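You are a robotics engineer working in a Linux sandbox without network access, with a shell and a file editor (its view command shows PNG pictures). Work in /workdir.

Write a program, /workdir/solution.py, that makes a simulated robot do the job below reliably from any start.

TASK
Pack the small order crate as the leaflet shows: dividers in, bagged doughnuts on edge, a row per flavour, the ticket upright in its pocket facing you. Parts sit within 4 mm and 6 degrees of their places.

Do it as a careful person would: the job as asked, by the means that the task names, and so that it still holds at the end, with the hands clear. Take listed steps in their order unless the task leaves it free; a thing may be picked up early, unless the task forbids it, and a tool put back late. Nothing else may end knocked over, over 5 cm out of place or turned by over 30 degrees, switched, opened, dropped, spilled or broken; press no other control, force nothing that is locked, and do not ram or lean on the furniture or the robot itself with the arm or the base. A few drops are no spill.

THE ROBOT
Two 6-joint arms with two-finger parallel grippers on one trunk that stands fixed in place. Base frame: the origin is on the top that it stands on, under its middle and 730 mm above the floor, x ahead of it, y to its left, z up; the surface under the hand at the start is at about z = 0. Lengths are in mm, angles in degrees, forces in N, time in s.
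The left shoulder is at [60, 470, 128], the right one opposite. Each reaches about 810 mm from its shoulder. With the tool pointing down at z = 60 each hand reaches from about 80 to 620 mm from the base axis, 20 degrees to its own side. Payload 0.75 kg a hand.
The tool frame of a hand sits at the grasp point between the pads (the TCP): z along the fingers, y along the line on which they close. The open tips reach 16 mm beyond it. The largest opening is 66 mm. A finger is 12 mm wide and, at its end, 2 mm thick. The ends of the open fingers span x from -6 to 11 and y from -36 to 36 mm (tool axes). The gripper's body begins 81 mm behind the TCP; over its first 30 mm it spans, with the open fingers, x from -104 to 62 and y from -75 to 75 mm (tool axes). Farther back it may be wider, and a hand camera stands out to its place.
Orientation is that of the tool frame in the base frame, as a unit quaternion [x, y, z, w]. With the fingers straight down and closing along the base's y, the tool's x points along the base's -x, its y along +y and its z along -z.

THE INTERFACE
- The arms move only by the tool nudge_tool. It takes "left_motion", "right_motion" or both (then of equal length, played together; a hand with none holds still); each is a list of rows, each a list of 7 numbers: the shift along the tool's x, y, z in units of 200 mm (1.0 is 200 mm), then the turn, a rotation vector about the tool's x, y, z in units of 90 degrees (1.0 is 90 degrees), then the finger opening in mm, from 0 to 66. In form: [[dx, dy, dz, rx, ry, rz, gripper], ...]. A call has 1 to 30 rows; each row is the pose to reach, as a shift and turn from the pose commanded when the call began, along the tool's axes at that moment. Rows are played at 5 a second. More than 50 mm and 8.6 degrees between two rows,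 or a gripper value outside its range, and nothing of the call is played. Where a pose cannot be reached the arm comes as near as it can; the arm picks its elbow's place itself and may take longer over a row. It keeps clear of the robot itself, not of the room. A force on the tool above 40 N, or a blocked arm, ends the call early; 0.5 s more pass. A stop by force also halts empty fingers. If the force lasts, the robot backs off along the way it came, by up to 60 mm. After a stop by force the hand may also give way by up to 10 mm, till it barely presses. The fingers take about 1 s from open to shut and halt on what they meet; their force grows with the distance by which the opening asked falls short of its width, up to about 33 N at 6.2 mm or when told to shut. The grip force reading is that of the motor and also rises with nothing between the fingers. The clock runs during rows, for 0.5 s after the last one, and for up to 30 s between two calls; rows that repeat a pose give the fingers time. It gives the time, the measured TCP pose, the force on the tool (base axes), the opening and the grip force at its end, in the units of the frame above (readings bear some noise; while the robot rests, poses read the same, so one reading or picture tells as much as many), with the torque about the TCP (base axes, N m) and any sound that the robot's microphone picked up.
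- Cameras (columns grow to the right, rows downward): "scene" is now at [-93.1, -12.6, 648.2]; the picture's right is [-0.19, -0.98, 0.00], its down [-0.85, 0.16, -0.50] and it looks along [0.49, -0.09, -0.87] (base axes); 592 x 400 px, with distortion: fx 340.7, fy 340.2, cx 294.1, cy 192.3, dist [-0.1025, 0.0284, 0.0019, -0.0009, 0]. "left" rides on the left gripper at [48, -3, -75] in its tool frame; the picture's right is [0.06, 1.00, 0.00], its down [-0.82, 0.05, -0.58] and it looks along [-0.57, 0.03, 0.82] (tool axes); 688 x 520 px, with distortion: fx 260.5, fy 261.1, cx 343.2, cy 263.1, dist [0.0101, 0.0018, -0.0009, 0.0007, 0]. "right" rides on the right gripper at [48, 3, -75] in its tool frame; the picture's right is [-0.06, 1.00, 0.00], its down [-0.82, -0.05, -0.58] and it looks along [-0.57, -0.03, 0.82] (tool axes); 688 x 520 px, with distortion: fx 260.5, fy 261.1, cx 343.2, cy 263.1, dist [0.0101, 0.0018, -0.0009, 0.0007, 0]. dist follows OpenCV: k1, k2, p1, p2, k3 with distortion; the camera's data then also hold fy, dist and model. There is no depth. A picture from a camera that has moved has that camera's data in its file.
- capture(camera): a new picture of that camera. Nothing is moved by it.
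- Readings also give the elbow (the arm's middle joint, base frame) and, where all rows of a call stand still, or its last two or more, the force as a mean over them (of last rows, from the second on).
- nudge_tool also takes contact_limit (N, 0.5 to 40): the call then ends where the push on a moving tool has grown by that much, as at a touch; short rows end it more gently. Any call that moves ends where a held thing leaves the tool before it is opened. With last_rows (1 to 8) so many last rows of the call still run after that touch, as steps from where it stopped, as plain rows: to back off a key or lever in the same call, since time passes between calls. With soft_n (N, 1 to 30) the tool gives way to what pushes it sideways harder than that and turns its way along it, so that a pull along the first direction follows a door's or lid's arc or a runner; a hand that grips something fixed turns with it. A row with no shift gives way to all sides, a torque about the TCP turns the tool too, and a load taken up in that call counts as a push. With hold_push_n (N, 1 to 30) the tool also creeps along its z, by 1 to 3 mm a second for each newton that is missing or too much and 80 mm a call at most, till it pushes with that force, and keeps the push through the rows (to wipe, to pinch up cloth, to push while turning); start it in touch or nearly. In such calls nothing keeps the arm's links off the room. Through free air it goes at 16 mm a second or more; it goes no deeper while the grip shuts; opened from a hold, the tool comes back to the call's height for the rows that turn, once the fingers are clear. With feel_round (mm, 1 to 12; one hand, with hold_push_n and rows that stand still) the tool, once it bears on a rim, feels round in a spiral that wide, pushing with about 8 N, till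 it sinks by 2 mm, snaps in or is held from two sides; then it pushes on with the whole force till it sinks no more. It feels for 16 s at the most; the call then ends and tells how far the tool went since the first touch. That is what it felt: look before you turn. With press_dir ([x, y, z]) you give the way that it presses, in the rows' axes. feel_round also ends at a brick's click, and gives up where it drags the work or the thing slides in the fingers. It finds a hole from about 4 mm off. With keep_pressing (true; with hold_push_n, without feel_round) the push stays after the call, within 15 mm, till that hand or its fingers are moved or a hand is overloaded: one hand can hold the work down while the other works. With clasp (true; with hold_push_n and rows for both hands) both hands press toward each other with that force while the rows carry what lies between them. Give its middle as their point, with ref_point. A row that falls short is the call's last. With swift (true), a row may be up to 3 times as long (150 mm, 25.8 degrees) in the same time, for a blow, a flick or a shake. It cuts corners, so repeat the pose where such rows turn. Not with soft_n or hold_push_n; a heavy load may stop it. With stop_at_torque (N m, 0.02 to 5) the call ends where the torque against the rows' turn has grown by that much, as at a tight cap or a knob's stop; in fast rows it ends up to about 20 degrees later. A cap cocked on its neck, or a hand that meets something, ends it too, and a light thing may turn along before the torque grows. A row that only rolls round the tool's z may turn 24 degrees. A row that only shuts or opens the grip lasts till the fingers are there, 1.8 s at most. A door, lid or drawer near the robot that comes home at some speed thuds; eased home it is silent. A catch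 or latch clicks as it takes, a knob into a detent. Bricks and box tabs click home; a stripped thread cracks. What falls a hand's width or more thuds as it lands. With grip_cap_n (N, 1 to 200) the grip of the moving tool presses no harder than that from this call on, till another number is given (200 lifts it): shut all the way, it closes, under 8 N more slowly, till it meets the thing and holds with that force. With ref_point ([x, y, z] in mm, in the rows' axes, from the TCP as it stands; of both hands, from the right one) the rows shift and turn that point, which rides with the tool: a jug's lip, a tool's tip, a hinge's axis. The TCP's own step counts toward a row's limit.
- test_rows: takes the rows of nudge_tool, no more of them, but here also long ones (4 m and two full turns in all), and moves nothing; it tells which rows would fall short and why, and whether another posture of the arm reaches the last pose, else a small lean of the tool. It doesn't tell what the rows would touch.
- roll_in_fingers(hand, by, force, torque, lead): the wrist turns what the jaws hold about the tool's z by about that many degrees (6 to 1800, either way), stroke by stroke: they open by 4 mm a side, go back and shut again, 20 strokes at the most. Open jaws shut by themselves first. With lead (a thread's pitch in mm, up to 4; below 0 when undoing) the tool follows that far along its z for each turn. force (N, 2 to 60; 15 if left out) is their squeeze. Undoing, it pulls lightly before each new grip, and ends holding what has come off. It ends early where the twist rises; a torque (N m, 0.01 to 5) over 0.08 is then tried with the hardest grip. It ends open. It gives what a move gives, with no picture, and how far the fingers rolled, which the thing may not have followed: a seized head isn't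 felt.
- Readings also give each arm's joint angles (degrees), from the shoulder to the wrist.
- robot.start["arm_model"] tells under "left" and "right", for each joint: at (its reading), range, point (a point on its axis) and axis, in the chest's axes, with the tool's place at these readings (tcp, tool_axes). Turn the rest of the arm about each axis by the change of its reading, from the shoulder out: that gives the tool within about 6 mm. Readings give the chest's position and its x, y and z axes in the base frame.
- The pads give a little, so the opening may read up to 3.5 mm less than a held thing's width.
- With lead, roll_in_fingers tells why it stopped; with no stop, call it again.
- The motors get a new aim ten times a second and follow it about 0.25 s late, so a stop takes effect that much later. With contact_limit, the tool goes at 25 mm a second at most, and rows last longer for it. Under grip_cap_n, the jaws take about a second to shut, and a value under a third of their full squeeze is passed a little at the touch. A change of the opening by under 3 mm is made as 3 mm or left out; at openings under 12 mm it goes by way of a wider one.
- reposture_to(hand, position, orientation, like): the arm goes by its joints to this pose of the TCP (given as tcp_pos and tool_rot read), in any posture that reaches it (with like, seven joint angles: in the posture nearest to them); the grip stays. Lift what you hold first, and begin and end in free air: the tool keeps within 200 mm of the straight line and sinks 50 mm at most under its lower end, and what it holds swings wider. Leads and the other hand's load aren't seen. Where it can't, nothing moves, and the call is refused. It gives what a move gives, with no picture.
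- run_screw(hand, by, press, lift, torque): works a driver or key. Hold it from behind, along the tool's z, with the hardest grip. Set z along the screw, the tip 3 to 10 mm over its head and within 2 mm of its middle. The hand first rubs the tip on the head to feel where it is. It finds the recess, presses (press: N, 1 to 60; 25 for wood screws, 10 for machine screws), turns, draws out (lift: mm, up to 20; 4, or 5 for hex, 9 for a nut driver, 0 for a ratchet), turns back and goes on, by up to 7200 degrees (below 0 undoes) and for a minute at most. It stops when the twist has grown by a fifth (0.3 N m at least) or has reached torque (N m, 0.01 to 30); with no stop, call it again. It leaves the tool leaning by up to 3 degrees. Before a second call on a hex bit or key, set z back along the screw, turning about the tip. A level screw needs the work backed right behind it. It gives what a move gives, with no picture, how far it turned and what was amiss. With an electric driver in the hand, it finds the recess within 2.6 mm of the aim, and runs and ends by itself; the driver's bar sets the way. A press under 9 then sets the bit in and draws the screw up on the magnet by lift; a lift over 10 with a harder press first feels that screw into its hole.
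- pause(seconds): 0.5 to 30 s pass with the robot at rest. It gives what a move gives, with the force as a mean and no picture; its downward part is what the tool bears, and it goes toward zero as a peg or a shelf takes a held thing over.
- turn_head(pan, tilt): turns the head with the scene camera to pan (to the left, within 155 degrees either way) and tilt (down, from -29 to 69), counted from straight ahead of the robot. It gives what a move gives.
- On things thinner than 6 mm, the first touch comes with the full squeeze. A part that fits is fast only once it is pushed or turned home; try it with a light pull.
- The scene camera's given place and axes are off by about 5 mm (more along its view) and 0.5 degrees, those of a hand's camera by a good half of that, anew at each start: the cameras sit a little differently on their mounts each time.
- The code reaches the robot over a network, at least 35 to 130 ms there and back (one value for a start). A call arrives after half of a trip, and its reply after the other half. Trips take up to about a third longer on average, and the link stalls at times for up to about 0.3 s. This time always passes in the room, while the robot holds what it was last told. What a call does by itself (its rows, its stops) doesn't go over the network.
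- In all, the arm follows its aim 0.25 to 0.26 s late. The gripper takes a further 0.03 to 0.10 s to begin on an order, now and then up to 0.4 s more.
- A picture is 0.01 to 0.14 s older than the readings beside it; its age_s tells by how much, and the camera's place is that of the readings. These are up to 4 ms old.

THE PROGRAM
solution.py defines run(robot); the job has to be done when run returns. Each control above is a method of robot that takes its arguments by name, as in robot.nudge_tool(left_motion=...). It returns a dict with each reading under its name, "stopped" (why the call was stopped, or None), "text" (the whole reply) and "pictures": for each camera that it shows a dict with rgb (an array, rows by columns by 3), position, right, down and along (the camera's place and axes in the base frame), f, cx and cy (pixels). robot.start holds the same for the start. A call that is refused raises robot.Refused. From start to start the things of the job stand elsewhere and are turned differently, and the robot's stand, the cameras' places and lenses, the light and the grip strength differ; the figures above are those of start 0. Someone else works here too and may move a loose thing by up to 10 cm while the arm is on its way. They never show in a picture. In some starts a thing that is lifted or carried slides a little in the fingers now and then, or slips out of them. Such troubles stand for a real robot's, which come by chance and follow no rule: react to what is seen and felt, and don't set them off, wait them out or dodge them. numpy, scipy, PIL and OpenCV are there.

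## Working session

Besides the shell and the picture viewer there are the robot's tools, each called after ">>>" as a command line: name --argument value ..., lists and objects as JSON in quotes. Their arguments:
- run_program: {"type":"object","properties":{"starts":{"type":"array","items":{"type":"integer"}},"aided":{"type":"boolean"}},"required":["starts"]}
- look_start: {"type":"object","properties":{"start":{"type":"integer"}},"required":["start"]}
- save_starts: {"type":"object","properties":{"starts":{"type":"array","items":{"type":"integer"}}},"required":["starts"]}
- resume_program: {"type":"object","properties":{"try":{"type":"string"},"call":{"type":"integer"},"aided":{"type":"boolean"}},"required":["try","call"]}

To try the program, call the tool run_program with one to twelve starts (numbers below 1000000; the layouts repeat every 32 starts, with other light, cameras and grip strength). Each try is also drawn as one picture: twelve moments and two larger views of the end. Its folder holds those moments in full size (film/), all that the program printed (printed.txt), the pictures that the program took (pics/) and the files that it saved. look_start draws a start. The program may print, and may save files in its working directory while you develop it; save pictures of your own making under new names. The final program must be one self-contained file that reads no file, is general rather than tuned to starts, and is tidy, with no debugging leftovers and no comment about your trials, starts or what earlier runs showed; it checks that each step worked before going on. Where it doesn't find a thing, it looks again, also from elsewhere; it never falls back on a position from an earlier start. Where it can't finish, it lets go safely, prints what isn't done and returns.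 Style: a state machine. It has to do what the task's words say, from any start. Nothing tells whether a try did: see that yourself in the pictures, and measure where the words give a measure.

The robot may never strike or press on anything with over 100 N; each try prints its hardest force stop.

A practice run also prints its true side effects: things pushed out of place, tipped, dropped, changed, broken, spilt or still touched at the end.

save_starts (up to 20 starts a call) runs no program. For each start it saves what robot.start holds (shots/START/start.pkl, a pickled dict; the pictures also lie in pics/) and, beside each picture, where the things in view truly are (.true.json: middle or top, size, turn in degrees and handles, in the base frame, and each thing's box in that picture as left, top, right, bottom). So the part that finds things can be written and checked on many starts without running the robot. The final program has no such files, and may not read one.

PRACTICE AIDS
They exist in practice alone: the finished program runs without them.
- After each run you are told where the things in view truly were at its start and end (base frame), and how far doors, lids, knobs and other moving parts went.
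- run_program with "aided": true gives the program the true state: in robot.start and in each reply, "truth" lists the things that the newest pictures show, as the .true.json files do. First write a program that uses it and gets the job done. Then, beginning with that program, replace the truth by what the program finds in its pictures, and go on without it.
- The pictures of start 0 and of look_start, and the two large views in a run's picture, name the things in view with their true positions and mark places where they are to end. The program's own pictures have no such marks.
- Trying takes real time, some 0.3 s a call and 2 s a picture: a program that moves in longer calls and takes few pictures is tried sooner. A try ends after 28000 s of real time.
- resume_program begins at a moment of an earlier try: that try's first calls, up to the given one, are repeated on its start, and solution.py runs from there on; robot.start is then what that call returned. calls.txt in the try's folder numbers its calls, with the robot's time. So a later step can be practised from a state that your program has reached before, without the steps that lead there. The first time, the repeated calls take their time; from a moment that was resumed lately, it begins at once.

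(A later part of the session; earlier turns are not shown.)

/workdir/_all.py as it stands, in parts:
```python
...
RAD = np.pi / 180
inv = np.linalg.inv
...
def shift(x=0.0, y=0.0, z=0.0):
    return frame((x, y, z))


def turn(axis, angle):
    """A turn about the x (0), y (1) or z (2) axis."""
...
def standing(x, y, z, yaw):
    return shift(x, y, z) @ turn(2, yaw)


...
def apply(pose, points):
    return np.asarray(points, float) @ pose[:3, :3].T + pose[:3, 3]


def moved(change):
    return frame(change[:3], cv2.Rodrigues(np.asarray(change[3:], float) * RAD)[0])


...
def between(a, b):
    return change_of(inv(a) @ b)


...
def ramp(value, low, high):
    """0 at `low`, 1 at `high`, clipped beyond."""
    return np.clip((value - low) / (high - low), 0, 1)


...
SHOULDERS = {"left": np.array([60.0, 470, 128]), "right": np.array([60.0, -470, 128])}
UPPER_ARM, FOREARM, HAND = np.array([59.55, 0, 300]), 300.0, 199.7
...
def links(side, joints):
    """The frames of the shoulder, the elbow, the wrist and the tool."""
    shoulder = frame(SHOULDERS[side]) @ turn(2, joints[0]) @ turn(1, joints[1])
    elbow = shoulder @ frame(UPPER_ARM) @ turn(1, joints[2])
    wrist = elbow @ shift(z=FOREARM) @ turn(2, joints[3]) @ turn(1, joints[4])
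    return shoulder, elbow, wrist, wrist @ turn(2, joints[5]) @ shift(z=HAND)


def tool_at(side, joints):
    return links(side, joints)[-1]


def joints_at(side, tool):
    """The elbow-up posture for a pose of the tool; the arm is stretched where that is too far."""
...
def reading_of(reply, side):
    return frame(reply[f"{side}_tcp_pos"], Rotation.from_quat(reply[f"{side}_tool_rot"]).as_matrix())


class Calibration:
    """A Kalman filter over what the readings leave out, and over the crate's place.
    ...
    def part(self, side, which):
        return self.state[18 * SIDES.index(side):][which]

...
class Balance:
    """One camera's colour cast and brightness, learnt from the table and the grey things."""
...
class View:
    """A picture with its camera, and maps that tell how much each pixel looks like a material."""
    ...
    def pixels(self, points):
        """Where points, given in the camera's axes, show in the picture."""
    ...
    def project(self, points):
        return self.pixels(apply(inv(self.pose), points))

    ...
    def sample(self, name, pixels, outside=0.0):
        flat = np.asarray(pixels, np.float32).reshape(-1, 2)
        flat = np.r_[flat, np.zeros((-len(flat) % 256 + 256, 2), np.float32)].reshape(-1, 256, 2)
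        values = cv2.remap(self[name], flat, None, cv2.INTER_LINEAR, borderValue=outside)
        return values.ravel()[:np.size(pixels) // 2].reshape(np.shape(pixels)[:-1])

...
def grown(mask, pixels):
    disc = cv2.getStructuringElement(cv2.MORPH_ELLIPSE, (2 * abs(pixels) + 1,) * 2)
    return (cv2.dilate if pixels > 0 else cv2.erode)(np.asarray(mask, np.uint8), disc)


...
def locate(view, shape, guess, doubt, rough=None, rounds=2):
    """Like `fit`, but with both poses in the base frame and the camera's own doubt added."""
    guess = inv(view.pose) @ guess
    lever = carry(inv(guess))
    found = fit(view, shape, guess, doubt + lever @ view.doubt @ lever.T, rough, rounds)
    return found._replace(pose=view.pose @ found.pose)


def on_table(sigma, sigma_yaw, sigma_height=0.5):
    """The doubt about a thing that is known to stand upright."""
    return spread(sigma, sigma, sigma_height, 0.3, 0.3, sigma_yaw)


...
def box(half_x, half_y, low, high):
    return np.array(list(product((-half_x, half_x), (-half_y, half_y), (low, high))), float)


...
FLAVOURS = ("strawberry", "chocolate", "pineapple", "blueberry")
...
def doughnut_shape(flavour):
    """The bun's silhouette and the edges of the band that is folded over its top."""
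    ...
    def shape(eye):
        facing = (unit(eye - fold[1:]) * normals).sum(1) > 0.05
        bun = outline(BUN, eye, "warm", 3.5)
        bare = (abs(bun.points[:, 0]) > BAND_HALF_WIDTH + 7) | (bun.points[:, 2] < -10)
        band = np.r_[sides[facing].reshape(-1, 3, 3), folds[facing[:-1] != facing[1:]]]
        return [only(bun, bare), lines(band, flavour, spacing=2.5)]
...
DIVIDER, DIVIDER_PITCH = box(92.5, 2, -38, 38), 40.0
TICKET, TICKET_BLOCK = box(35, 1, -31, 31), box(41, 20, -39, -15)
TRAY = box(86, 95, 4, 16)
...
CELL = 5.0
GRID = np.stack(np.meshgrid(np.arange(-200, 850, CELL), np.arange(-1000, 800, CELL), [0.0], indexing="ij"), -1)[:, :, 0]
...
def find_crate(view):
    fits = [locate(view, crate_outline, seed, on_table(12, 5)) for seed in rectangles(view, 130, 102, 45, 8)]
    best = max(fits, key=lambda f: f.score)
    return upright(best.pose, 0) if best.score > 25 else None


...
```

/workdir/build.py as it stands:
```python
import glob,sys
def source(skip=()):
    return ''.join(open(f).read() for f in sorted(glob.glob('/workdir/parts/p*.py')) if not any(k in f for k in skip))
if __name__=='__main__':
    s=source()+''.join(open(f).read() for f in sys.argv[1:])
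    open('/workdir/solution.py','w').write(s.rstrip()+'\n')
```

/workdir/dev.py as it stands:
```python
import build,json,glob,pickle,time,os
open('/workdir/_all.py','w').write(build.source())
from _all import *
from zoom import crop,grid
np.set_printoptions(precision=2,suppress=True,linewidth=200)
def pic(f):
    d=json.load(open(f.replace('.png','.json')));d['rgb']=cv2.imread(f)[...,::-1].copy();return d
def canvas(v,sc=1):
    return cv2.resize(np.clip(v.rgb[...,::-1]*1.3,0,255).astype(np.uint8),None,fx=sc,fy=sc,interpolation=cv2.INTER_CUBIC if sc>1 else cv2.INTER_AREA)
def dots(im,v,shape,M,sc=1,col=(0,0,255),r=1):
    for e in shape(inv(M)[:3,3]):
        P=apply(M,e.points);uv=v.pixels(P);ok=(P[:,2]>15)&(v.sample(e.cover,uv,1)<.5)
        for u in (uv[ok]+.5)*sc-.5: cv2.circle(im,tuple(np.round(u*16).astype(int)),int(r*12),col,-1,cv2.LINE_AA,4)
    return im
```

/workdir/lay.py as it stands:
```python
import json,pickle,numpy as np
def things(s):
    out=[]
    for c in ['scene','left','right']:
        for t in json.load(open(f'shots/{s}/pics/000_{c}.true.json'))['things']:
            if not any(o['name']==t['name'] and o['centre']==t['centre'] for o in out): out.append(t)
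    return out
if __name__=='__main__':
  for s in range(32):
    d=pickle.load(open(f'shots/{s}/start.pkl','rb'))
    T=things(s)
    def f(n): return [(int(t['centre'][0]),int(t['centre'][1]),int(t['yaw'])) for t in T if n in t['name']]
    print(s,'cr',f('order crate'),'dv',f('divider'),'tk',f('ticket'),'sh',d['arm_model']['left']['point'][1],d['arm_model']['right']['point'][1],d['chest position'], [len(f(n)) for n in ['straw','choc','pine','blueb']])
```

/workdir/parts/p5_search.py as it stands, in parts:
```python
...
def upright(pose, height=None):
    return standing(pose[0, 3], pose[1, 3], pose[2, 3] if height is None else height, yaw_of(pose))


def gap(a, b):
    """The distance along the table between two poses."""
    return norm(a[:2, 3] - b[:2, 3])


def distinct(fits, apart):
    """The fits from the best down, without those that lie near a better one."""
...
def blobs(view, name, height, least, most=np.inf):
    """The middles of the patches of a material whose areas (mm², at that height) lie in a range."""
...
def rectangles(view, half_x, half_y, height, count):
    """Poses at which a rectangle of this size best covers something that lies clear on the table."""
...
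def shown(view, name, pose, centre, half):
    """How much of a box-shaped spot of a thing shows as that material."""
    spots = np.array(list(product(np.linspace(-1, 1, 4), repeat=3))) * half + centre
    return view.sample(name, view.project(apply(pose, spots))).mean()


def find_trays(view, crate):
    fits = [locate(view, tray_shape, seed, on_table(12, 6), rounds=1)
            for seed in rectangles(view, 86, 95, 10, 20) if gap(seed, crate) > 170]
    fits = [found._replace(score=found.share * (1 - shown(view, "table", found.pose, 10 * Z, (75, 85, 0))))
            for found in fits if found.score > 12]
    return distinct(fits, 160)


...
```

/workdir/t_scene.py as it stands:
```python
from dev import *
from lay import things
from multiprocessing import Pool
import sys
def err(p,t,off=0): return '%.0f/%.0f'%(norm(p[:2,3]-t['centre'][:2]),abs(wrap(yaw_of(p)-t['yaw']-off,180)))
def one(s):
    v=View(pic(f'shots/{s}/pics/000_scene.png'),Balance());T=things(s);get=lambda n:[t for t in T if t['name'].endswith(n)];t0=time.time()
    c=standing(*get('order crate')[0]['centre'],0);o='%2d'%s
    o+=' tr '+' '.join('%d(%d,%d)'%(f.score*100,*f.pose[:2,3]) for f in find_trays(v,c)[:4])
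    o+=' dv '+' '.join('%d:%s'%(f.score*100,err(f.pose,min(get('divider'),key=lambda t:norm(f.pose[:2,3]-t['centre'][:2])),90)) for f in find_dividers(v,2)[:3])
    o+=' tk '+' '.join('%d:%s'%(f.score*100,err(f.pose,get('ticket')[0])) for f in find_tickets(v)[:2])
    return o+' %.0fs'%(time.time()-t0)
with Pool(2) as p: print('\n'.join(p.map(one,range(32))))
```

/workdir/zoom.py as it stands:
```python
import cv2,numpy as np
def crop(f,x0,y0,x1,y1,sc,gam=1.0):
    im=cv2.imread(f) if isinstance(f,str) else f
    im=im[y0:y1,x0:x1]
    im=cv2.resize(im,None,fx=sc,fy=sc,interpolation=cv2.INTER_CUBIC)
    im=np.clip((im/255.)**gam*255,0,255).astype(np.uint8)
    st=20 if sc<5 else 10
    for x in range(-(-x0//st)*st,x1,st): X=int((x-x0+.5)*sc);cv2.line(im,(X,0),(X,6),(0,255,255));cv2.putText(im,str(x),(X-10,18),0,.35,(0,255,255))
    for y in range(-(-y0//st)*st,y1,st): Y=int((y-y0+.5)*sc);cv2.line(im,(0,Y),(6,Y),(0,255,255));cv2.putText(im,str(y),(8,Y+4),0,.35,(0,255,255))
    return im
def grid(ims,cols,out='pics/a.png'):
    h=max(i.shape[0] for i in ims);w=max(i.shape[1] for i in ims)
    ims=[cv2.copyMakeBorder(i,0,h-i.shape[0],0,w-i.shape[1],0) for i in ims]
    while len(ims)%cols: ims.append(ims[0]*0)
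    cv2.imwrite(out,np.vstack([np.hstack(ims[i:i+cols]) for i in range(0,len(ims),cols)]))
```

View /workdir/pics/a.png

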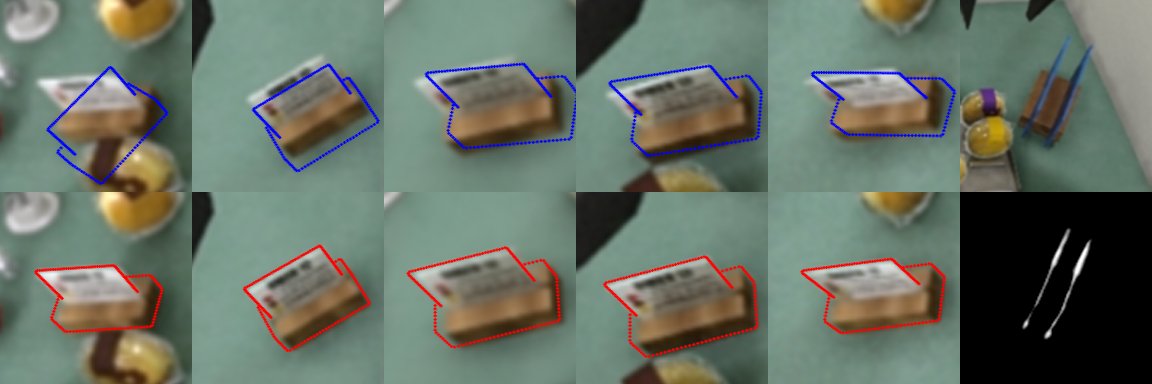

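```bash
cd /workdir && python - <<'E'
s=open('/workdir/parts/p5_search.py').read()
a=s.index('def find_trays')
s=s[:a]+'''def search(view, shape, seeds, doubt, likeness, least, apart):
    """The fits, best first, whose edges and colours together score over `least`."""
    def rated(seed, rounds):
        found = locate(view, shape, seed, doubt, rounds=rounds)
        return found._replace(pose=upright(found.pose, seed[2, 3]), score=found.share * likeness(found.pose))

    fits = [found for found in distinct([rated(seed, 0) for seed in seeds], apart) if found.score > least / 3]
    return [found for found in distinct(fits + [rated(found.pose, 2) for found in fits[:5]], apart) if found.score > least]


def seeds_at(middles, height, step):
    return [standing(x, y, height, yaw) for x, y, _ in middles for yaw in range(0, 180, step)]


def find_trays(view, crate):
    def likeness(pose):
        around = sorted(shown(view, "table", pose, 115 * way, 70 * abs(way[[1, 0, 2]]) + 5 * abs(way)) for way in (X, -X, Y, -Y))
        return (1 - shown(view, "table", pose, 10 * Z, (75, 85, 0))) * ramp(around[1], 0.05, 0.3)

    seeds = [seed for seed in rectangles(view, 86, 95, 10, 20) if gap(seed, crate) > 170]
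    return search(view, tray_shape, seeds, on_table(14, 6), likeness, 0.35, 160)


def find_doughnuts(view, flavour):
    def likeness(pose):
        shoulders = sorted(shown(view, "bun", pose, (x, 0, 18), (4, 7, 0)) for x in (-22, 22))
        return np.sqrt(shown(view, flavour, pose, 34 * Z, (7, 7, 0)) * np.dot(shoulders, (0.3, 0.7)))

    middles = blobs(view, flavour, 68, 90, 3000)[:14] + blobs(view, flavour, 50, 300, 3000)[:8]
    return search(view, doughnut_shape(flavour), seeds_at(middles, 37, 30), on_table(11, 15, 2), likeness, 0.25, 35)


def find_dividers(view, count):
    """The fits of `count` dividers (one or two) that stand side by side."""
    offsets = DIVIDER_PITCH * (np.arange(count) - (count - 1) / 2)

    def likeness(pose):
        return min(shown(view, "blue", pose, (0, offset, 15), (80, 0, 18)) for offset in offsets)

    fits = search(view, divider_pair_shape if count == 2 else divider_shape, seeds_at(blobs(view, "blue", 55, 100)[:5], 46, 15),
                  on_table(22, 10), likeness, 0.15, 60)
    return [found._replace(pose=found.pose @ shift(y=offset)) for found in fits for offset in offsets]


def find_tickets(view):
    def likeness(pose):
        side = np.sign(apply(inv(pose), view.pose[:3, 3])[1])
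        card = (1 - shown(view, "coloured", pose, 24 * Z, (25, 0, 4))) * ramp(shown(view, "blue", pose, 10 * Z, (50, 30, 20)), 0.04, 0.01)
        return np.sqrt(card * shown(view, "wood", pose, (0, 14 * side, -17), (34, 3, 0)))

    seeds = seeds_at(blobs(view, "wood", 12, 500, 9000)[:10], 39, 30)
    return search(view, ticket_in_block_shape, seeds, on_table(15, 15), likeness, 0.2, 50)


'''
open('/workdir/parts/p5_search.py','w').write(s)
E
export OMP_NUM_THREADS=1 OPENBLAS_NUM_THREADS=1; python t_scene.py; python t_dn4.py | sed 's/[0-9]*b:[3-9][0-9]([^)]*)//g'
```

```text
 0 tr 81(336,182) 57(358,-327) dv 48:8/1 48:10/1 tk 49:3/3 2s
 1 tr 62(298,-271) 46(278,223) dv 44:3/1 44:3/1 tk 39:5/1 27:724/83 2s
 2 tr 63(331,-323) 58(329,174) dv 51:5/0 51:5/0 tk 46:1/3 22:772/76 2s
 3 tr 64(341,81) 60(621,544) 59(343,-416) dv 60:11/0 60:11/0 tk 46:15/2 3s
 4 tr 78(338,74) 73(374,-381) 51(619,533) dv 42:10/1 42:10/1 tk 41:8/1 2s
 5 tr 70(329,177) 58(617,639) dv 48:17/1 48:18/1 tk 43:6/2 2s
 6 tr 66(363,-322) 62(330,174) dv 46:7/1 46:7/1 tk 45:2/3 2s
 7 tr 74(336,174) 60(366,-326) 52(618,637) dv 47:3/1 47:2/1 tk 45:9/8 2s
 8 tr 72(328,179) 64(331,-316) 56(603,638) dv 42:3/1 42:3/1 tk 50:4/1 3s
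 9 tr 76(328,137) 53(333,-355) 43(607,599) dv 40:19/0 40:21/0 tk 54:13/3 2s
10 tr 57(275,-266) 49(547,670) 49(274,223) dv 43:9/0 43:10/0 tk 41:14/9 2s
11 tr 66(333,180) 49(396,-301) dv 43:11/0 43:11/0 tk 48:9/0 21:120/10 2s
12 tr 72(284,-271) 56(277,221) dv 49:4/1 49:3/1 tk 40:3/1 22:726/29 2s
13 tr 82(337,188) 63(339,-310) dv 42:11/0 42:12/0 tk 51:20/3 2s
14 tr 84(343,228) 79(375,-265) 54(625,696) dv 37:22/1 37:21/1 tk 51:17/3 24:333/32 2s
15 tr 78(233,-319) 70(334,172) dv 50:12/0 50:13/0 tk 40:8/2 2s
16 tr 68(339,227) 54(336,-267) dv 50:3/0 50:3/0 tk 43:15/1 26:217/23 2s
17 tr 71(275,181) 61(561,682) 61(277,-271) dv 39:8/0 39:7/0 tk 56:1/0 23:189/23 2s
18 tr 65(339,36) 65(339,-426) dv 41:11/0 41:11/0 tk 43:3/2 2s
19 tr 78(342,178) 57(341,-318) dv 48:7/0 48:7/0 tk 43:10/4 2s
20 tr 70(311,165) 58(607,643) 40(318,-304) dv 45:9/0 45:9/0 tk 43:8/1 26:314/43 2s
21 tr 76(339,-263) 67(289,232) dv 22:51/1 22:50/1 tk 43:17/2 22:124/75 2s
22 tr 82(304,-319) 76(335,170) dv 51:16/0 51:16/0 tk 47:14/2 2s
23 tr 66(334,-25) 46(376,-524) dv 30:5/1 30:5/1 tk 51:5/1 2s
24 tr 81(332,229) 80(331,-272) 47(614,693) dv 56:5/0 56:6/0 tk 50:10/2 2s
25 tr 80(331,183) 67(359,-321) dv 36:6/0 36:5/0 tk 40:13/0 2s
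26 tr 69(340,183) 43(349,-327) dv 44:13/0 44:13/0 tk 43:11/0 2s
27 tr 71(289,192) 64(310,-303) dv 43:15/0 43:15/0 tk 53:27/1 20:390/89 2s
28 tr 75(333,-30) 50(608,434) 45(366,-536) dv 43:18/0 43:18/0 tk 50:7/4 2s
29 tr 76(264,171) 69(394,-334) dv 45:8/1 45:8/1 tk 49:5/2 24:226/31 2s
30 tr 73(276,124) 53(559,583) 43(260,-368) dv 47:11/0 47:11/0 tk 43:4/1 2s
31 tr 65(338,-328) 58(333,167) dv 56:11/0 56:11/0 tk 40:9/3 2s
time 3.0900262370705605
missed 13c:0(467,111) 24p:0(475,-272) 25p:0(499,258) 26p:0(413,407) 31c:0(465,105)
false                          
bad 9p:49(26,11) 10s:40(14,22) 12c:36(8,24) 13p:49(13,16) 14s:78(23,1) 14p:75(21,12)  24c:55(3,14) 27s:58(20,4) 27c:41(20,5)  28s:64(20,0) 28p:70(22,1)
[[ 0.42  1.58  0.21]
 [ 0.6   7.26  2.4 ]
 [ 0.76 17.09  9.32]]
```

```bash
cd /workdir && cat > t_tr.py <<'E'
from dev import *
from lay import things
for s in (3,4,5,7,8,9,10,14,17,20,23,24,28,30):
    v=View(pic(f'shots/{s}/pics/000_scene.png'),Balance());c=standing(*[t for t in things(s) if 'order crate' in t['name']][0]['centre'],0)
    o=[]
    for f in find_trays(v,c):
        P=v.project(apply(f.pose,np.array(list(product(np.linspace(-70,70,9),np.linspace(-80,80,9),[8])))))
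        o.append('%s %.1f %s'%('X' if f.pose[0,3]>500 else 'ok',np.median(v.sample('bright',P)),np.round(sorted(shown(v,"table",f.pose,115*w,70*abs(w[[1,0,2]])+5*abs(w)) for w in(X,-X,Y,-Y)),1)))
    print(s,' | '.join(o))
E
python t_tr.py
```

```text
3 ok 2.0 [0.8 1.  1.  1. ] | X 2.0 [0.  0.5 0.9 1. ] | ok 1.6 [0.5 0.8 0.9 1. ]
4 ok 2.1 [0.2 1.  1.  1. ] | ok 1.9 [0.5 0.6 0.8 1. ] | X 2.1 [0.  0.4 0.8 1. ]
5 ok 1.9 [0.6 1.  1.  1. ] | X 2.0 [0.  0.4 0.7 1. ]
7 ok 2.0 [1. 1. 1. 1.] | ok 1.7 [0.  0.5 0.5 0.8] | X 2.2 [0.  0.3 0.7 1. ]
8 ok 2.1 [0.6 0.8 1.  1. ] | ok 1.7 [0.  0.8 0.8 0.8] | X 1.7 [0.  0.4 0.7 1. ]
9 ok 2.2 [0.9 1.  1.  1. ] | ok 1.7 [0.3 0.5 0.5 1. ] | X 2.0 [0.  0.2 0.7 1. ]
10 ok 1.9 [0.  0.4 0.7 1. ] | X 2.1 [0.  0.3 0.5 1. ] | ok 2.1 [0.6 1.  1.  1. ]
14 ok 2.0 [0.7 0.9 1.  1. ] | ok 1.7 [0.4 0.9 0.9 1. ] | X 2.2 [0.  0.2 0.7 1. ]
17 ok 2.0 [1. 1. 1. 1.] | X 2.2 [0.  0.5 0.7 1. ] | ok 1.8 [0.  0.8 0.8 1. ]
20 ok 2.1 [0.7 0.9 1.  1. ] | X 2.1 [0.  0.4 0.7 1. ] | ok 1.8 [0.  0.3 0.9 1. ]
23 ok 2.2 [1. 1. 1. 1.] | ok 1.5 [0.6 0.6 0.8 0.8]
24 ok 2.1 [0.2 0.9 1.  1. ] | ok 1.7 [0.7 0.8 1.  1. ] | X 2.1 [0.  0.3 0.6 1. ]
28 ok 2.2 [0.9 1.  1.  1. ] | X 1.8 [0.  0.2 0.7 1. ] | ok 1.7 [0.  0.3 0.6 1. ]
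30 ok 2.0 [0.8 1.  1.  1. ] | X 2.1 [0.  0.5 0.7 1. ] | ok 1.6 [0.2 0.5 0.7 0.8]
```

```bash
cd /workdir && sed -i 's/if gap(seed, crate) > 170\]/if 170 < gap(seed, crate) < 450]/; s/on_table(15, 15), likeness, 0.2, 50)/on_table(15, 15), likeness, 0.3, 50)/' parts/p5_search.py && cat > parts/p7_arm.py <<'E'
# ---------------------------------------------------------------------------- moving an arm

class Trouble(Exception):
    """A step did not go as it should."""


class Arm:
    """Moves one arm through joint angles, with commands that lead by what the soft joints lag."""
    ROW = np.array([200.0, 200, 200, 90, 90, 90])
    RELAX = True

    def __init__(self, robot, side, calibration):
        self.robot, self.side, self.calibration = robot, side, calibration
        self.reply, self.command = robot.start, None
        self.opening = float(np.clip(self.width, 0, 66))
        self.goal = self.joints
        self.heading = np.zeros(6, int)
        self.farthest = self.goal
        self.trim = np.zeros((3, 6))

    @property
    def joints(self):
        return joints_at(self.side, reading_of(self.reply, self.side))

    @property
    def tool(self):
        return self.calibration.tool(self.side, self.joints)

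    @property
    def width(self):
        return self.reply[f"{self.side}_grip_width"]

    def lag(self, joints, heading):
        """How far the joints come to rest from their command, by the way in which they last moved."""
        shoulder, *others = links(self.side, joints)
        radii = [(link[:2, 3] - shoulder[:2, 3]) @ (shoulder[1, 1], -shoulder[0, 1]) for link in others]
        lever = np.dot(radii, (0.5, 0.6, 0.4)) / 500
        up = np.array([-0.17, -0.8 + 0.95 * lever, -0.05, -0.22, -0.2, -0.27]) + self.trim[1]
        down = np.array([0.22, 0.65 + 1.6 * lever, 0.85, 0.22, 0.35, 0.27]) + self.trim[-1]
        return (up + down) / 2 + heading * (up - down) / 2

    def take_command(self):
        """Makes the commanded pose known, which it is not at first or after a stop."""
        self.goal = self.farthest = self.joints
        self.heading[:] = 0
        self.command = tool_at(self.side, self.goal - self.lag(self.goal, 0))
        self.reply = self.robot.reposture_to(hand=self.side, position=self.command[:3, 3].tolist(),
                                             orientation=Rotation.from_matrix(self.command[:3, :3]).as_quat().tolist(),
                                             like=list(self.reply[f"{self.side}_joint angles"]))

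    def send(self, poses, **options):
        """Plays commanded poses, in as many rows and calls as they need."""
        steps = []
        for start, end in zip([self.command] + poses, poses):
            change = between(start, end)
            count = int(max(norm(change[:3]) / 48, norm(change[3:]) / 8.3)) + 1
            steps += [start @ moved(change * (k + 1) / count) for k in range(count)]
        for first in range(0, len(steps), 30):
            batch = steps[first:first + 30]
            rows = [[*(between(self.command, pose) / self.ROW).tolist(), self.opening] for pose in batch]
            self.reply = self.robot.nudge_tool(**{f"{self.side}_motion": rows}, **options)
            self.command = batch[-1]
            reasons = [f"{key}: {value}" for key, value in self.reply.items() if value and (key == "stopped" or "reach" in key)]
            if reasons:
                self.command = None
                raise Trouble(f"the {self.side} arm was stopped ({'; '.join(reasons)})")

    def follow(self, path, free=True, **options):
        """Goes through these joint angles; in `free` air the miss at the end corrects the lag."""
        if self.command is None:
            self.take_command()
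        poses, runs = [], np.zeros(6)
        for joints in path:
            onward = (joints - self.farthest) * self.heading > 0
            turning = ~onward & (abs(joints - self.farthest) > 0.06)
            self.heading = np.where(turning, np.sign(joints - self.farthest), self.heading).astype(int)
            self.farthest = np.where(onward | turning, joints, self.farthest)
            runs = np.where(turning, 0, runs) + abs(joints - self.goal)
            self.goal = joints
            poses.append(tool_at(self.side, joints - self.lag(joints, self.heading * (runs > 0.06))))
        if free and self.RELAX:
            poses += [poses[-1]] * 2 + [tool_at(self.side, self.goal - self.lag(self.goal, 0))]
        self.send(poses, **options)
        if free:
            self.trim[self.heading, np.arange(6)] += np.clip(self.joints - self.goal, -0.6, 0.6) * (runs > 0.5)

    def travel(self, postures, pace=1.0):
        """Goes through postures with a soft start and end."""
        if self.command is None:
            self.take_command()
        postures = np.array([self.goal, *postures])
        lengths = np.r_[0, np.cumsum([np.linalg.norm((b - a) / [3.5, 4, 5, 8, 6, 7]) + 1e-6 for a, b in zip(postures, postures[1:])])]
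        count = int(lengths[-1] / pace) + 5
        speeds = np.minimum(1, np.minimum(np.arange(1, count + 1) / 3, (np.arange(count, 0, -1) / 4) ** 2))
        marks = np.cumsum(speeds) / speeds.sum() * lengths[-1]
        self.follow(np.array([np.interp(marks, lengths, angles) for angles in postures.T]).T)

    def glide(self, tool, pace=6.0, **options):
        """Goes in a straight line, `pace` mm to the row."""
        if self.command is None:
            self.take_command()
        start = self.calibration.tool(self.side, self.goal)
        change = between(start, tool)
        count = int(max(norm(change[:3]), 4 * norm(change[3:])) / pace) + 1
        shares = np.r_[np.arange(1, count), count - 0.35, count] / count
        self.follow([self.calibration.joints(self.side, start @ moved(change * share)) for share in shares], **options)

    def settle(self, tool, rise=14.0):
        """Comes down onto a pose with every joint moving as it will in going on down."""
        goal = self.calibration.joints(self.side, tool)
        down = goal - self.calibration.joints(self.side, shift(z=rise) @ tool)
        way = np.where(down < -0.05, -1, 1) * np.maximum(abs(down), 0.7)
        self.travel([goal - way], 0.5)
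        self.follow([goal - way * share for share in (0.75, 0.5, 0.25, 0.08, 0)])

    def grip(self, opening, force=200):
        if self.command is None:
            self.take_command()
        self.opening = float(opening)
        self.send([self.command] * 2, grip_cap_n=force)
        return self.width


E
cat > x_arm.py <<'E'
def run(robot):
    import pickle
    np.set_printoptions(precision=2,suppress=True,linewidth=200)
    cal=Calibration({s:np.eye(4) for s in SIDES});A={s:Arm(robot,s,cal) for s in SIDES};rnd=np.random.default_rng(1);L=[]
    HOME=np.array([0,-20,95,0,75,0.])
    for a in A.values():
        a.travel([np.r_[a.joints[0],HOME[1:]],HOME]);print(a.side,a.joints-a.goal,a.tool[:3,3])
    for side,a in A.items():
        for k in range(8):
            Arm.RELAX=k%2==0
            T=standing(rnd.uniform(250,370),rnd.uniform(-60,20) if side=='left' else rnd.uniform(-180,0),165,(-90 if side=='left' else rnd.choice([90,0]))+rnd.uniform(-5,5))@turn(1,-25 if side=='left' else 0)@DOWN
            a.travel([joints_at(side,shift(z=20)@T)]);E=[between(shift(z=20)@T,a.tool)]
            for i in range(3): a.settle(T);E.append(between(T,a.tool))
            a.reply=robot.pause(seconds=3);E.append(between(T,a.tool))
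            for dz in(-12,-40,-10):
                a.glide(shift(z=dz)@T,4,free=False);E.append(between(shift(z=dz)@T,a.tool))
            L.append((side,Arm.RELAX,np.array([np.r_[T[:3,:3]@e[:3],T[:3,:3]@e[3:]] for e in E]),a.trim.copy()))
            a.travel([HOME])
    pickle.dump(L,open('log.pkl','wb'))
    print(robot.test_rows(right_motion=[[0,0,0.1,0,0,0,66]]));print(robot.test_rows(right_motion=[[0,0,4,0,0,0,66]]));print([k for k in a.reply])
E
python build.py x_arm.py && python -c "import solution"
```

```text
(no output)
```

>>> run_program --starts '[8]' --aided true

```text
start 8: the program ran to its end; ended at 547 s after 201 calls; force stops 0; side effects: none; picture: runs/010_start8/film.png
truly, at the start (base frame, mm): small order crate middle [300.0, -71.0, 37.0], turned -85.0 degrees; sealed strawberry doughnut middle [453.0, -75.0, 36.0], turned 91.0 degrees; sealed strawberry doughnut middle [474.0, 364.0, 36.0], turned 104.0 degrees; sealed strawberry doughnut middle [78.0, -221.0, 36.0], turned 141.0 degrees; sealed chocolate doughnut middle [131.0, 74.0, 36.0], turned -54.0 degrees; sealed chocolate doughnut middle [275.0, 418.0, 36.0], turned 45.0 degrees; sealed chocolate doughnut middle [189.0, -374.0, 36.0], turned 149.0 degrees; sealed pineapple doughnut middle [486.0, 201.0, 36.0], turned -61.0 degrees; sealed pineapple doughnut middle [271.0, -275.0, 40.0], turned -90.0 degrees; sealed pineapple doughnut middle [328.0, -359.0, 40.0], turned -90.0 degrees; crate divider middle [372.0, -461.0, 46.0], turned -76.0 degrees; crate divider middle [382.0, -500.0, 46.0], turned -76.0 degrees; order ticket middle [262.0, 319.0, 39.0], turned -88.0 degrees; piston middle [448.0, 500.0, 62.0], turned -90.0 degrees; return spring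 middle [378.0, 500.0, 15.0], turned -90.0 degrees; plunger knob middle [316.0, 500.0, 15.0], turned -90.0 degrees
truly, at the end (base frame, mm): small order crate middle [300.0, -71.0, 37.0], turned -85.0 degrees; sealed strawberry doughnut middle [453.0, -75.0, 36.0], turned 91.0 degrees; sealed strawberry doughnut middle [474.0, 364.0, 36.0], turned 104.0 degrees; sealed strawberry doughnut middle [78.0, -221.0, 36.0], turned 141.0 degrees; sealed chocolate doughnut middle [131.0, 74.0, 36.0], turned -54.0 degrees; sealed chocolate doughnut middle [275.0, 418.0, 36.0], turned 45.0 degrees; sealed chocolate doughnut middle [189.0, -374.0, 36.0], turned 149.0 degrees; sealed pineapple doughnut middle [486.0, 201.0, 36.0], turned -61.0 degrees; sealed pineapple doughnut middle [271.0, -275.0, 40.0], turned -90.0 degrees; sealed pineapple doughnut middle [328.0, -359.0, 40.0], turned -90.0 degrees; crate divider middle [372.0, -461.0, 46.0], turned -76.0 degrees; crate divider middle [382.0, -500.0, 46.0], turned -76.0 degrees; order ticket middle [262.0, 319.0, 39.0], turned -88.0 degrees; piston middle [448.0, 500.0, 62.0], turned -90.0 degrees; sealed blueberry doughnut middle [385.0, -359.0, 40.0], turned -90.0 degrees; divider holder middle [377.0, -480.0, 13.0], turned -76.0 degrees
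wberry doughnut', 'centre': [474.0, 364.0, 36.0], 'size': [72.0, 41.0, 72.0], 'yaw': 104.0, 'tilt': 0, 'foot_top_z': [0.0, 72.0]}, {'name': 'sealed strawberry doughnut', 'centre': [78.0, -221.0, 36.0], 'size': [72.0, 41.0, 72.0], 'yaw': 141.0, 'tilt': 0, 'foot_top_z': [0.0, 72.0]}, {'name': 'sealed chocolate doughnut', 'centre': [131.0, 74.0, 36.0], 'size': [72.0, 41.0, 72.0], 'yaw': -54.0, 'tilt': 0, 'foot_top_z': [0.0, 72.0]}, {'name': 'sealed chocolate doughnut', 'centre': [275.0, 418.0, 36.0], 'size': [72.0, 41.0, 72.0], 'yaw': 45.0, 'tilt': 0, 'foot_top_z': [0.0, 72.0]}, {'name': 'sealed chocolate doughnut', 'centre': [189.0, -374.0, 36.0], 'size': [72.0, 41.0, 72.0], 'yaw': 149.0, 'tilt': 0, 'foot_top_z': [0.0, 72.0]}, {'name': 'sealed pineapple doughnut', 'centre': [486.0, 201.0, 36.0], 'size': [72.0, 41.0, 72.0], 'yaw': -61.0, 'tilt': 0, 'foot_top_z': [0.0, 72.0]}, {'name': 'sealed pineapple doughnut', 'centre': [271.0, -275.0, 40.0], 'size': [72.0, 41.0, 72.0], 'yaw': -90.0, 'tilt': 0, 'foot_top_z': [4.0, 76.0]}, {'name': 'sealed pineapple doughnut', 'centre': [328.0, -359.0, 40.0], 'size': [72.0, 41.0, 72.0], 'yaw': -90.0, 'tilt': 0, 'foot_top_z': [4.0, 76.0]}, {'name': 'crate divider', 'centre': [372.0, -461.0, 46.0], 'size': [4.0, 185.0, 76.0], 'yaw': -76.0, 'tilt': 0, 'foot_top_z': [8.0, 84.0]}, {'name': 'crate divider', 'centre': [382.0, -500.0, 46.0], 'size': [4.0, 185.0, 76.0], 'yaw': -76.0, 'tilt': 0, 'foot_top_z': [8.0, 84.0]}, {'name': 'order ticket', 'centre': [262.0, 319.0, 39.0], 'size': [70.0, 2.0, 62.0], 'yaw': -88.0, 'tilt': 0, 'foot_top_z': [8.0, 70.0]}, {'name': 'piston', 'centre': [448.0, 500.0, 62.0], 'size': [26.0, 26.0, 115.0], 'yaw': -90.0, 'tilt': 0, 'foot_top_z': [4.0, 119.0]}, {'name': 'sealed blueberry doughnut', 'centre': [385.0, -359.0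, 40.0], 'size': [72.0, 41.0, 72.0], 'yaw': -90.0, 'tilt': 0, 'foot_top_z': [4.0, 76.0]}, {'name': 'divider holder', 'centre': [377.0, -480.0, 13.0], 'size': [75.0, 120.0, 26.0], 'yaw': -76.0, 'tilt': 0, 'foot_top_z': [0.0, 26.0]}], 'pictures': {}}
['stopped', 'text', 'time_s', 'left_tcp_pos', 'left_tool_rot', 'left_ft_force', 'left_ft_torque', 'left_grip_width', 'left_gripper_force', 'left_joint angles', 'left_elbow', 'right_tcp_pos', 'right_tool_rot', 'right_ft_force', 'right_ft_torque', 'right_grip_width', 'right_gripper_force', 'right_joint angles', 'right_elbow', "right joints allow a turn about the tool's z of", 'chest position', 'chest axes', 'head pan, tilt', 'truth', 'pictures']
```

```bash
cd /workdir && cut -c1-420 runs/010_start8/printed.txt | head -5; cat > t_arm.py <<'E'
import pickle,sys,numpy as np
np.set_printoptions(precision=1,suppress=True,linewidth=220)
L=pickle.load(open(sys.argv[1]+'/log.pkl','rb'))
for side,rel,E,tr in L: print(side[0],int(rel),' | '.join('%4.1f %4.1f %4.1f'%tuple(e[:3]) for e in E))
for r in(1,0):
    E=np.array([l[2] for l in L if l[1]==r])
    if len(E): print(r,np.sqrt((E[...,:2]**2).mean((0,2))),np.sqrt((E[...,2]**2).mean(0)),np.sqrt((E[...,3:]**2).mean((0,2))).round(2)*10)
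np.set_printoptions(precision=2);print(L[7][3][1:],L[-1][3][1:])
E
python t_arm.py runs/010_start8
```

```text
left [-0.12  0.03 -0.05 -0.16 -0.24 -0.12] [403.9 468.7 335.6]
right [ 0.01 -0.12  0.2  -0.14 -0.1  -0.34] [ 402.5 -470.4  334.5]
{'stopped': None, 'text': 'every row is in reach', 'every row is in reach': '', 'truth': [{'name': 'small order crate', 'centre': [300.0, -71.0, 37.0], 'size': [250.0, 200.0, 73.0], 'yaw': -85.0, 'tilt': 0, 'foot_top_z': [0.0, 73.0]}, {'name': 'sealed strawberry doughnut', 'centre': [453.0, -75.0, 36.0], 'size': [72.0, 41.0, 72.0], 'yaw': 91.0, 'tilt': 0, 'foot_top_z': [0.0, 72.0]}, {'name': 'sealed strawberry doughn
{'stopped': None, 'text': 'right hand would fall short: row 1 (row 1: joint 2 at its end (1 is at the shoulder); short by 200.0 mm and 0.0 degrees; no clear posture reaches the last pose from here)', 'right hand would fall short': 'row 1 (row 1: joint 2 at its end (1 is at the shoulder); short by 200.0 mm and 0.0 degrees; no clear posture reaches the last pose from here)', 'truth': [{'name': 'small order crate', 'cen
['stopped', 'text', 'time_s', 'left_tcp_pos', 'left_tool_rot', 'left_ft_force', 'left_ft_torque', 'left_grip_width', 'left_gripper_force', 'left_joint angles', 'left_elbow', 'right_tcp_pos', 'right_tool_rot', 'right_ft_force', 'right_ft_torque', 'right_grip_width', 'right_gripper_force', 'right_joint angles', 'right_elbow', "right joints allow a turn about the tool's z of", 'chest position', 'chest axes', 'head pan, 
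l 1 -0.0 -0.6 -0.3 | -0.1  0.4  1.2 | -0.1  0.9 -1.2 | -0.3 -2.1  1.9 | -0.3 -1.8  2.0 | -0.5 -0.5 -0.9 | -0.3  0.4 -1.0 | -0.8  0.3 -1.0
l 0  0.5  0.3 -0.1 | -0.1  0.9 -5.7 |  1.4  0.7 -0.0 |  0.7 -0.2  0.3 |  0.8  0.2  0.8 | -0.1  0.4 -5.3 | -0.5  0.8 -5.7 | -0.8  1.7  4.0
l 1 -0.6 -1.1 -0.7 | -0.5 -0.8  1.9 |  0.3 -0.1  0.7 | -1.0  0.8  0.5 | -0.4  0.1  2.6 |  0.1 -1.7 -0.5 |  0.2 -1.5 -0.9 |  0.4 -0.1  1.4
l 0  0.5 -2.1 -2.0 | -3.6  0.1  0.3 |  1.4 -0.6 -0.3 | -1.2 -0.4  0.6 | -1.2  0.1 -0.9 |  0.2 -0.8  0.6 |  0.4 -0.7 -0.0 |  0.3  0.1 -1.0
l 1  0.2  0.9  0.7 | -0.1 -1.2 -1.3 |  0.3  0.0 -1.0 | -1.9 -0.8  1.0 | -1.9 -0.5  0.9 | -0.2  1.3 -0.1 |  1.3  0.3  0.4 | -0.2  0.4  1.3
l 0  3.8  1.3  1.2 |  0.5 -0.9  5.0 | -0.1  0.5  0.0 |  0.4 -0.5  0.2 |  0.2 -0.3 -1.1 | -0.6 -1.4 -0.4 | -1.0 -0.9  0.6 | -0.4 -0.6  2.1
l 1 -1.2  0.6 -2.0 |  1.4 -0.7  1.3 |  0.7 -0.1 -0.4 | -0.8  1.2 -0.5 | -0.2  0.5  1.9 | -0.1  0.3  0.5 |  0.6 -0.5  0.4 |  1.0 -0.5  0.6
l 0 -0.4  0.1  1.9 | -0.7 -1.1  0.2 |  1.3 -0.1 -0.7 | -0.0  0.5 -1.6 |  0.2  1.3 -3.2 | -0.1 -0.4  0.6 | -0.3 -0.0  0.5 |  0.4 -0.4 -1.5
r 1 -0.1  1.1  3.4 | -0.5  0.0  0.6 | -0.4  0.1 -1.4 |  0.9 -0.5 -5.4 |  0.8 -0.7 -5.5 |  0.8 -0.4  7.6 |  1.2  0.8  5.7 |  0.4 -1.5  0.3
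r 0 -0.2  0.0 -6.1 |  1.1  1.6 -2.5 |  0.2 -1.2  0.7 | -0.1  0.8  0.4 | -0.6  1.1  1.2 | -0.5  0.0  0.2 | -0.6  0.1 -1.0 |  0.3  0.0  1.3
r 1  0.8 -0.9  0.1 | -0.6  1.9  0.3 | -1.4 -0.7 -1.5 | -0.5 -0.4  2.1 | -0.2 -0.0  3.1 | -0.1 -0.0  0.0 | -0.2  0.3  0.1 |  0.4  0.8  2.2
r 0  1.5 -0.2  2.5 | -0.6  0.2 -0.3 | -1.2  1.3 -0.7 |  0.8 -0.0  0.2 | -0.1  0.3 -1.0 | -0.3 -0.4  0.7 | -0.2 -0.6  1.3 |  0.4 -0.1 -0.2
r 1  0.9 -0.7 -1.1 | -1.5  0.4 -1.0 |  0.1  0.5  0.1 |  0.1 -0.3 -0.7 |  0.2 -0.2 -0.3 |  1.1  1.4 -0.3 |  0.8  1.4  0.7 |  1.1 -0.0 -1.3
r 0  0.9 -0.1  1.9 | -1.1  0.2 -0.5 |  0.7 -0.6 -0.3 | -1.5  2.3 -1.5 | -2.0  2.1 -2.3 | -0.5  0.1  0.6 |  0.7  0.4  1.8 |  0.1 -1.6 -1.4
r 1  1.3 -1.5  2.8 | -0.7 -1.6 -2.0 |  0.3 -0.1 -0.5 |  1.3  1.8  0.0 |  0.9  1.4 -0.1 | -0.7 -0.2  0.1 | -0.6  0.0 -1.0 | -0.9 -0.8 -0.5
r 0 -0.3 -1.2 -1.8 |  0.8 -0.6 -1.9 | -0.1 -0.4  0.5 | -1.0  0.9  0.8 | -1.1  1.1  1.5 | -0.7  0.9  2.6 | -0.5  0.8 -7.3 |  0.6  1.3  4.0
1 [0.9 1.  0.5 1.1 0.9 0.8 0.8 0.7] [1.8 1.3 1.  2.2 2.6 2.7 2.1 1.2] [2.1 1.6 1.2 1.6 1.7 2.7 2.3 1.9]
0 [1.3 1.2 0.9 0.9 1.  0.6 0.6 0.8] [2.7 2.9 0.5 0.9 1.7 2.1 3.4 2.3] [2.6 2.3 2.2 2.1 1.9 1.5 2.4 2.3]
[[-0.09  0.01  0.26  0.07 -0.09  0.09]
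 [ 0.02 -0.25  0.18  0.2  -0.32 -0.03]] [[ 0.19 -0.59 -0.13 -0.04 -0.74  0.29]
 [-0.22  0.06  0.89  0.1   0.02 -0.25]]
```

```bash
cd /workdir && python - <<'E'
s=open('parts/p7_arm.py').read()
s=s.replace("    RELAX = True\n","")
s=s.replace('''        if free and self.RELAX:
            poses += [poses[-1]] * 2 + [tool_at(self.side, self.goal - self.lag(self.goal, 0))]
''','')
s=s.replace("+= np.clip(self.joints - self.goal, -0.6, 0.6) * (runs > 0.5)","+= 0.3 * np.clip(self.joints - self.goal, -0.5, 0.5) * (runs > 0.5)")
s=s.replace('''(key == "stopped" or "reach" in key)''','''(key == "stopped" or "reach" in key or "short" in key)''')
open('parts/p7_arm.py','w').write(s)
E
cat > parts/p6_plan.py <<'E'
# ---------------------------------------------------------------------------- the room

TALLEST, LOW = 280, 10


def cells_of(points):
    return np.clip(np.round((points[..., :2] - GRID[0, 0, :2]) / CELL).astype(int), 0, np.array(GRID.shape[:2]) - 1)


def filled(size, corners):
    return cv2.fillConvexPoly(np.zeros(size, np.uint8), cv2.convexHull(np.round(corners).astype(np.int32)), 1) > 0


def column(x, y, radius, height):
    """A body and its pose."""
    ring = radius * np.array([(np.cos(angle), np.sin(angle), 0) for angle in np.arange(0, 360, 30) * RAD])
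    return np.r_[ring, ring + Z * height], shift(x, y)


ROBOT_FEET = [column(0, 0, 58, 15), column(0, 0, 30, 700),
              *(column(x, y, *size) for x, y, _ in SHOULDERS.values() for size in ((115, 25), (65, 160)))]


def clutter_of(views, bodies):
    """How high anything but these bodies can stand on each cell, going by its outline in the views.

    Only cells that were seen bare get 0. Walls are taken to stand round the table.
    """
    heights = np.full(GRID.shape[:2], TALLEST)
    for view in views:
        known = np.maximum(view["robot"], grown(view["wood"] > 0.5, 2))
        for body, pose in bodies + ROBOT_FEET:
            corners = apply(inv(view.pose) @ pose, body)
            if corners[:, 2].min() > 30:
                known = np.maximum(known, grown(filled(known.shape, view.pixels(corners)), 4))
        view.maps["known"] = np.maximum(known, view["table"])
        for height in range(0, TALLEST, LOW):
            unsure = heights > height
            clear = view.sample("known" if height else "table", view.project(GRID[unsure] + Z * height)) > 0.5
            heights[unsure] = np.where(clear, height, heights[unsure])
    rows, columns = np.nonzero(grown(heights == 0, -3))
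    table = np.zeros(heights.shape, bool)
    table[:rows.max() + 7, max(columns.min() - 7, 0):columns.max() + 7] = True
    heights[:rows.min() + 3] = np.minimum(heights[:rows.min() + 3], LOW)
    taken = grown(grown((heights > LOW) & table, -1), 1) > 0
    wide = grown(grown(taken, -10), 14) > 0
    rank = np.arange(len(heights))[:, None]
    depth = (rank - np.maximum.accumulate(rank * ~taken, 0)) * CELL
    limit = np.where(wide, 30 + 1.5 * depth, 130) * taken
    return np.where(table, np.minimum(heights, np.maximum(limit, LOW)), 1000)


class Room:
    """Tells how far balls, given as rows of x, y, z and radius, are from everything that stands about."""

    def __init__(self, clutter, bodies):
        heights = clutter.copy()
        for body, pose in bodies + ROBOT_FEET:
            corners = apply(pose, body)
            footprint = filled(heights.shape, cells_of(corners)[:, ::-1])
            heights[footprint] = np.maximum(heights[footprint], corners[:, 2].max())
        self.heights = np.ceil(heights / LOW) * LOW
        self.levels = np.unique(self.heights)
        self.distances = np.stack([signed_distance(self.heights >= level) for level in self.levels], -1)

    def clearance(self, balls):
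        aside, above = self.distances[tuple(cells_of(balls).T)], balls[:, 2:3] - self.levels
        distances = np.where((aside > 0) & (above > 0), np.hypot(aside, above), np.maximum(aside, above))
        return (distances.min(1) - balls[:, 3]).min()


def signed_distance(mask):
    outside, inside = (cv2.distanceTransform(part.astype(np.uint8), cv2.DIST_L2, 5) for part in (~mask, mask))
    return np.clip(np.where(mask, 0.5 - inside, outside - 0.5) * CELL, -2000, 2000)


GRIPPER_BALLS = np.array([*((x, y, -98, 19) for x in (-13, 16) for y in (-56, -20, 20, 56)),
                          (-85, 0, -102, 22), (-50, 0, -115, 22), (45, 0, -92, 18),
                          *((0, side * y, z, radius) for side in (-1, 1) for y, z, radius in ((48, -68, 16), (40, -42, 11))),
                          (0, 0, -145, 36), (0, 0, -200, 38)], float)


def balls_of(side, joints, load):
    """The arm as balls; `load` holds more of them, in the tool's axes."""
    shoulder, elbow, wrist, tool = links(side, joints)
    corner = apply(shoulder, Z * UPPER_ARM[2])
    limbs = [(shoulder[:3, 3] + corner) / 2, corner, *np.linspace(elbow[:3, 3], wrist[:3, 3], 6)[:-1]]
    hand = np.r_[GRIPPER_BALLS, load]
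    return np.r_[np.c_[limbs, np.full(len(limbs), 32)], np.c_[apply(tool, hand[:, :3]), hand[:, 3]]]


E
cat > t_room.py <<'E'
from dev import *
from lay import things
import sys
from multiprocessing import Pool
DOUGHNUT=box(36,20.5,-36,36)
def scene(s):
    v=View(pic(f'shots/{s}/pics/000_scene.png'),Balance());c=find_crate(v)
    B=[(box(125,100,0,73),c)]+[(TRAY,f.pose) for f in find_trays(v,c)]+[(DIVIDER,f.pose) for f in find_dividers(v,2)[:2]]+[(TICKET,f.pose) for f in find_tickets(v)[:1]]
    B+=[(DOUGHNUT,f.pose) for fl in FLAVOURS for f in find_doughnuts(v,fl)]
    t0=time.time();C=clutter_of([v],B);t1=time.time();R=Room(C,B);t2=time.time()
    im=cv2.applyColorMap((np.clip(R.heights,0,300)**.6/300**.6*255).astype(np.uint8),cv2.COLORMAP_TURBO)[::-1,::-1].copy();cv2.putText(im,str(s),(330,15),0,.5,(255,255,255))
    print(s,'%.2f %.2f'%(t1-t0,t2-t1));return im
if __name__=='__main__':
    with Pool(2) as p: grid(p.map(scene,list(map(int,sys.argv[1:]))),3)
E
export OMP_NUM_THREADS=1 OPENBLAS_NUM_THREADS=1; python t_room.py 0 9 14 18 23 30
```

```text
9 0.07 0.03
14 0.06 0.03
23 0.08 0.03/workdir/_all.py:732: RuntimeWarning: overflow encountered in multiply
  return np.clip(np.where(mask, 0.5 - inside, outside - 0.5) * CELL, -2000, 2000)
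/workdir/_all.py:732: RuntimeWarning: overflow encountered in multiply
  return np.clip(np.where(mask, 0.5 - inside, outside - 0.5) * CELL, -2000, 2000)
```

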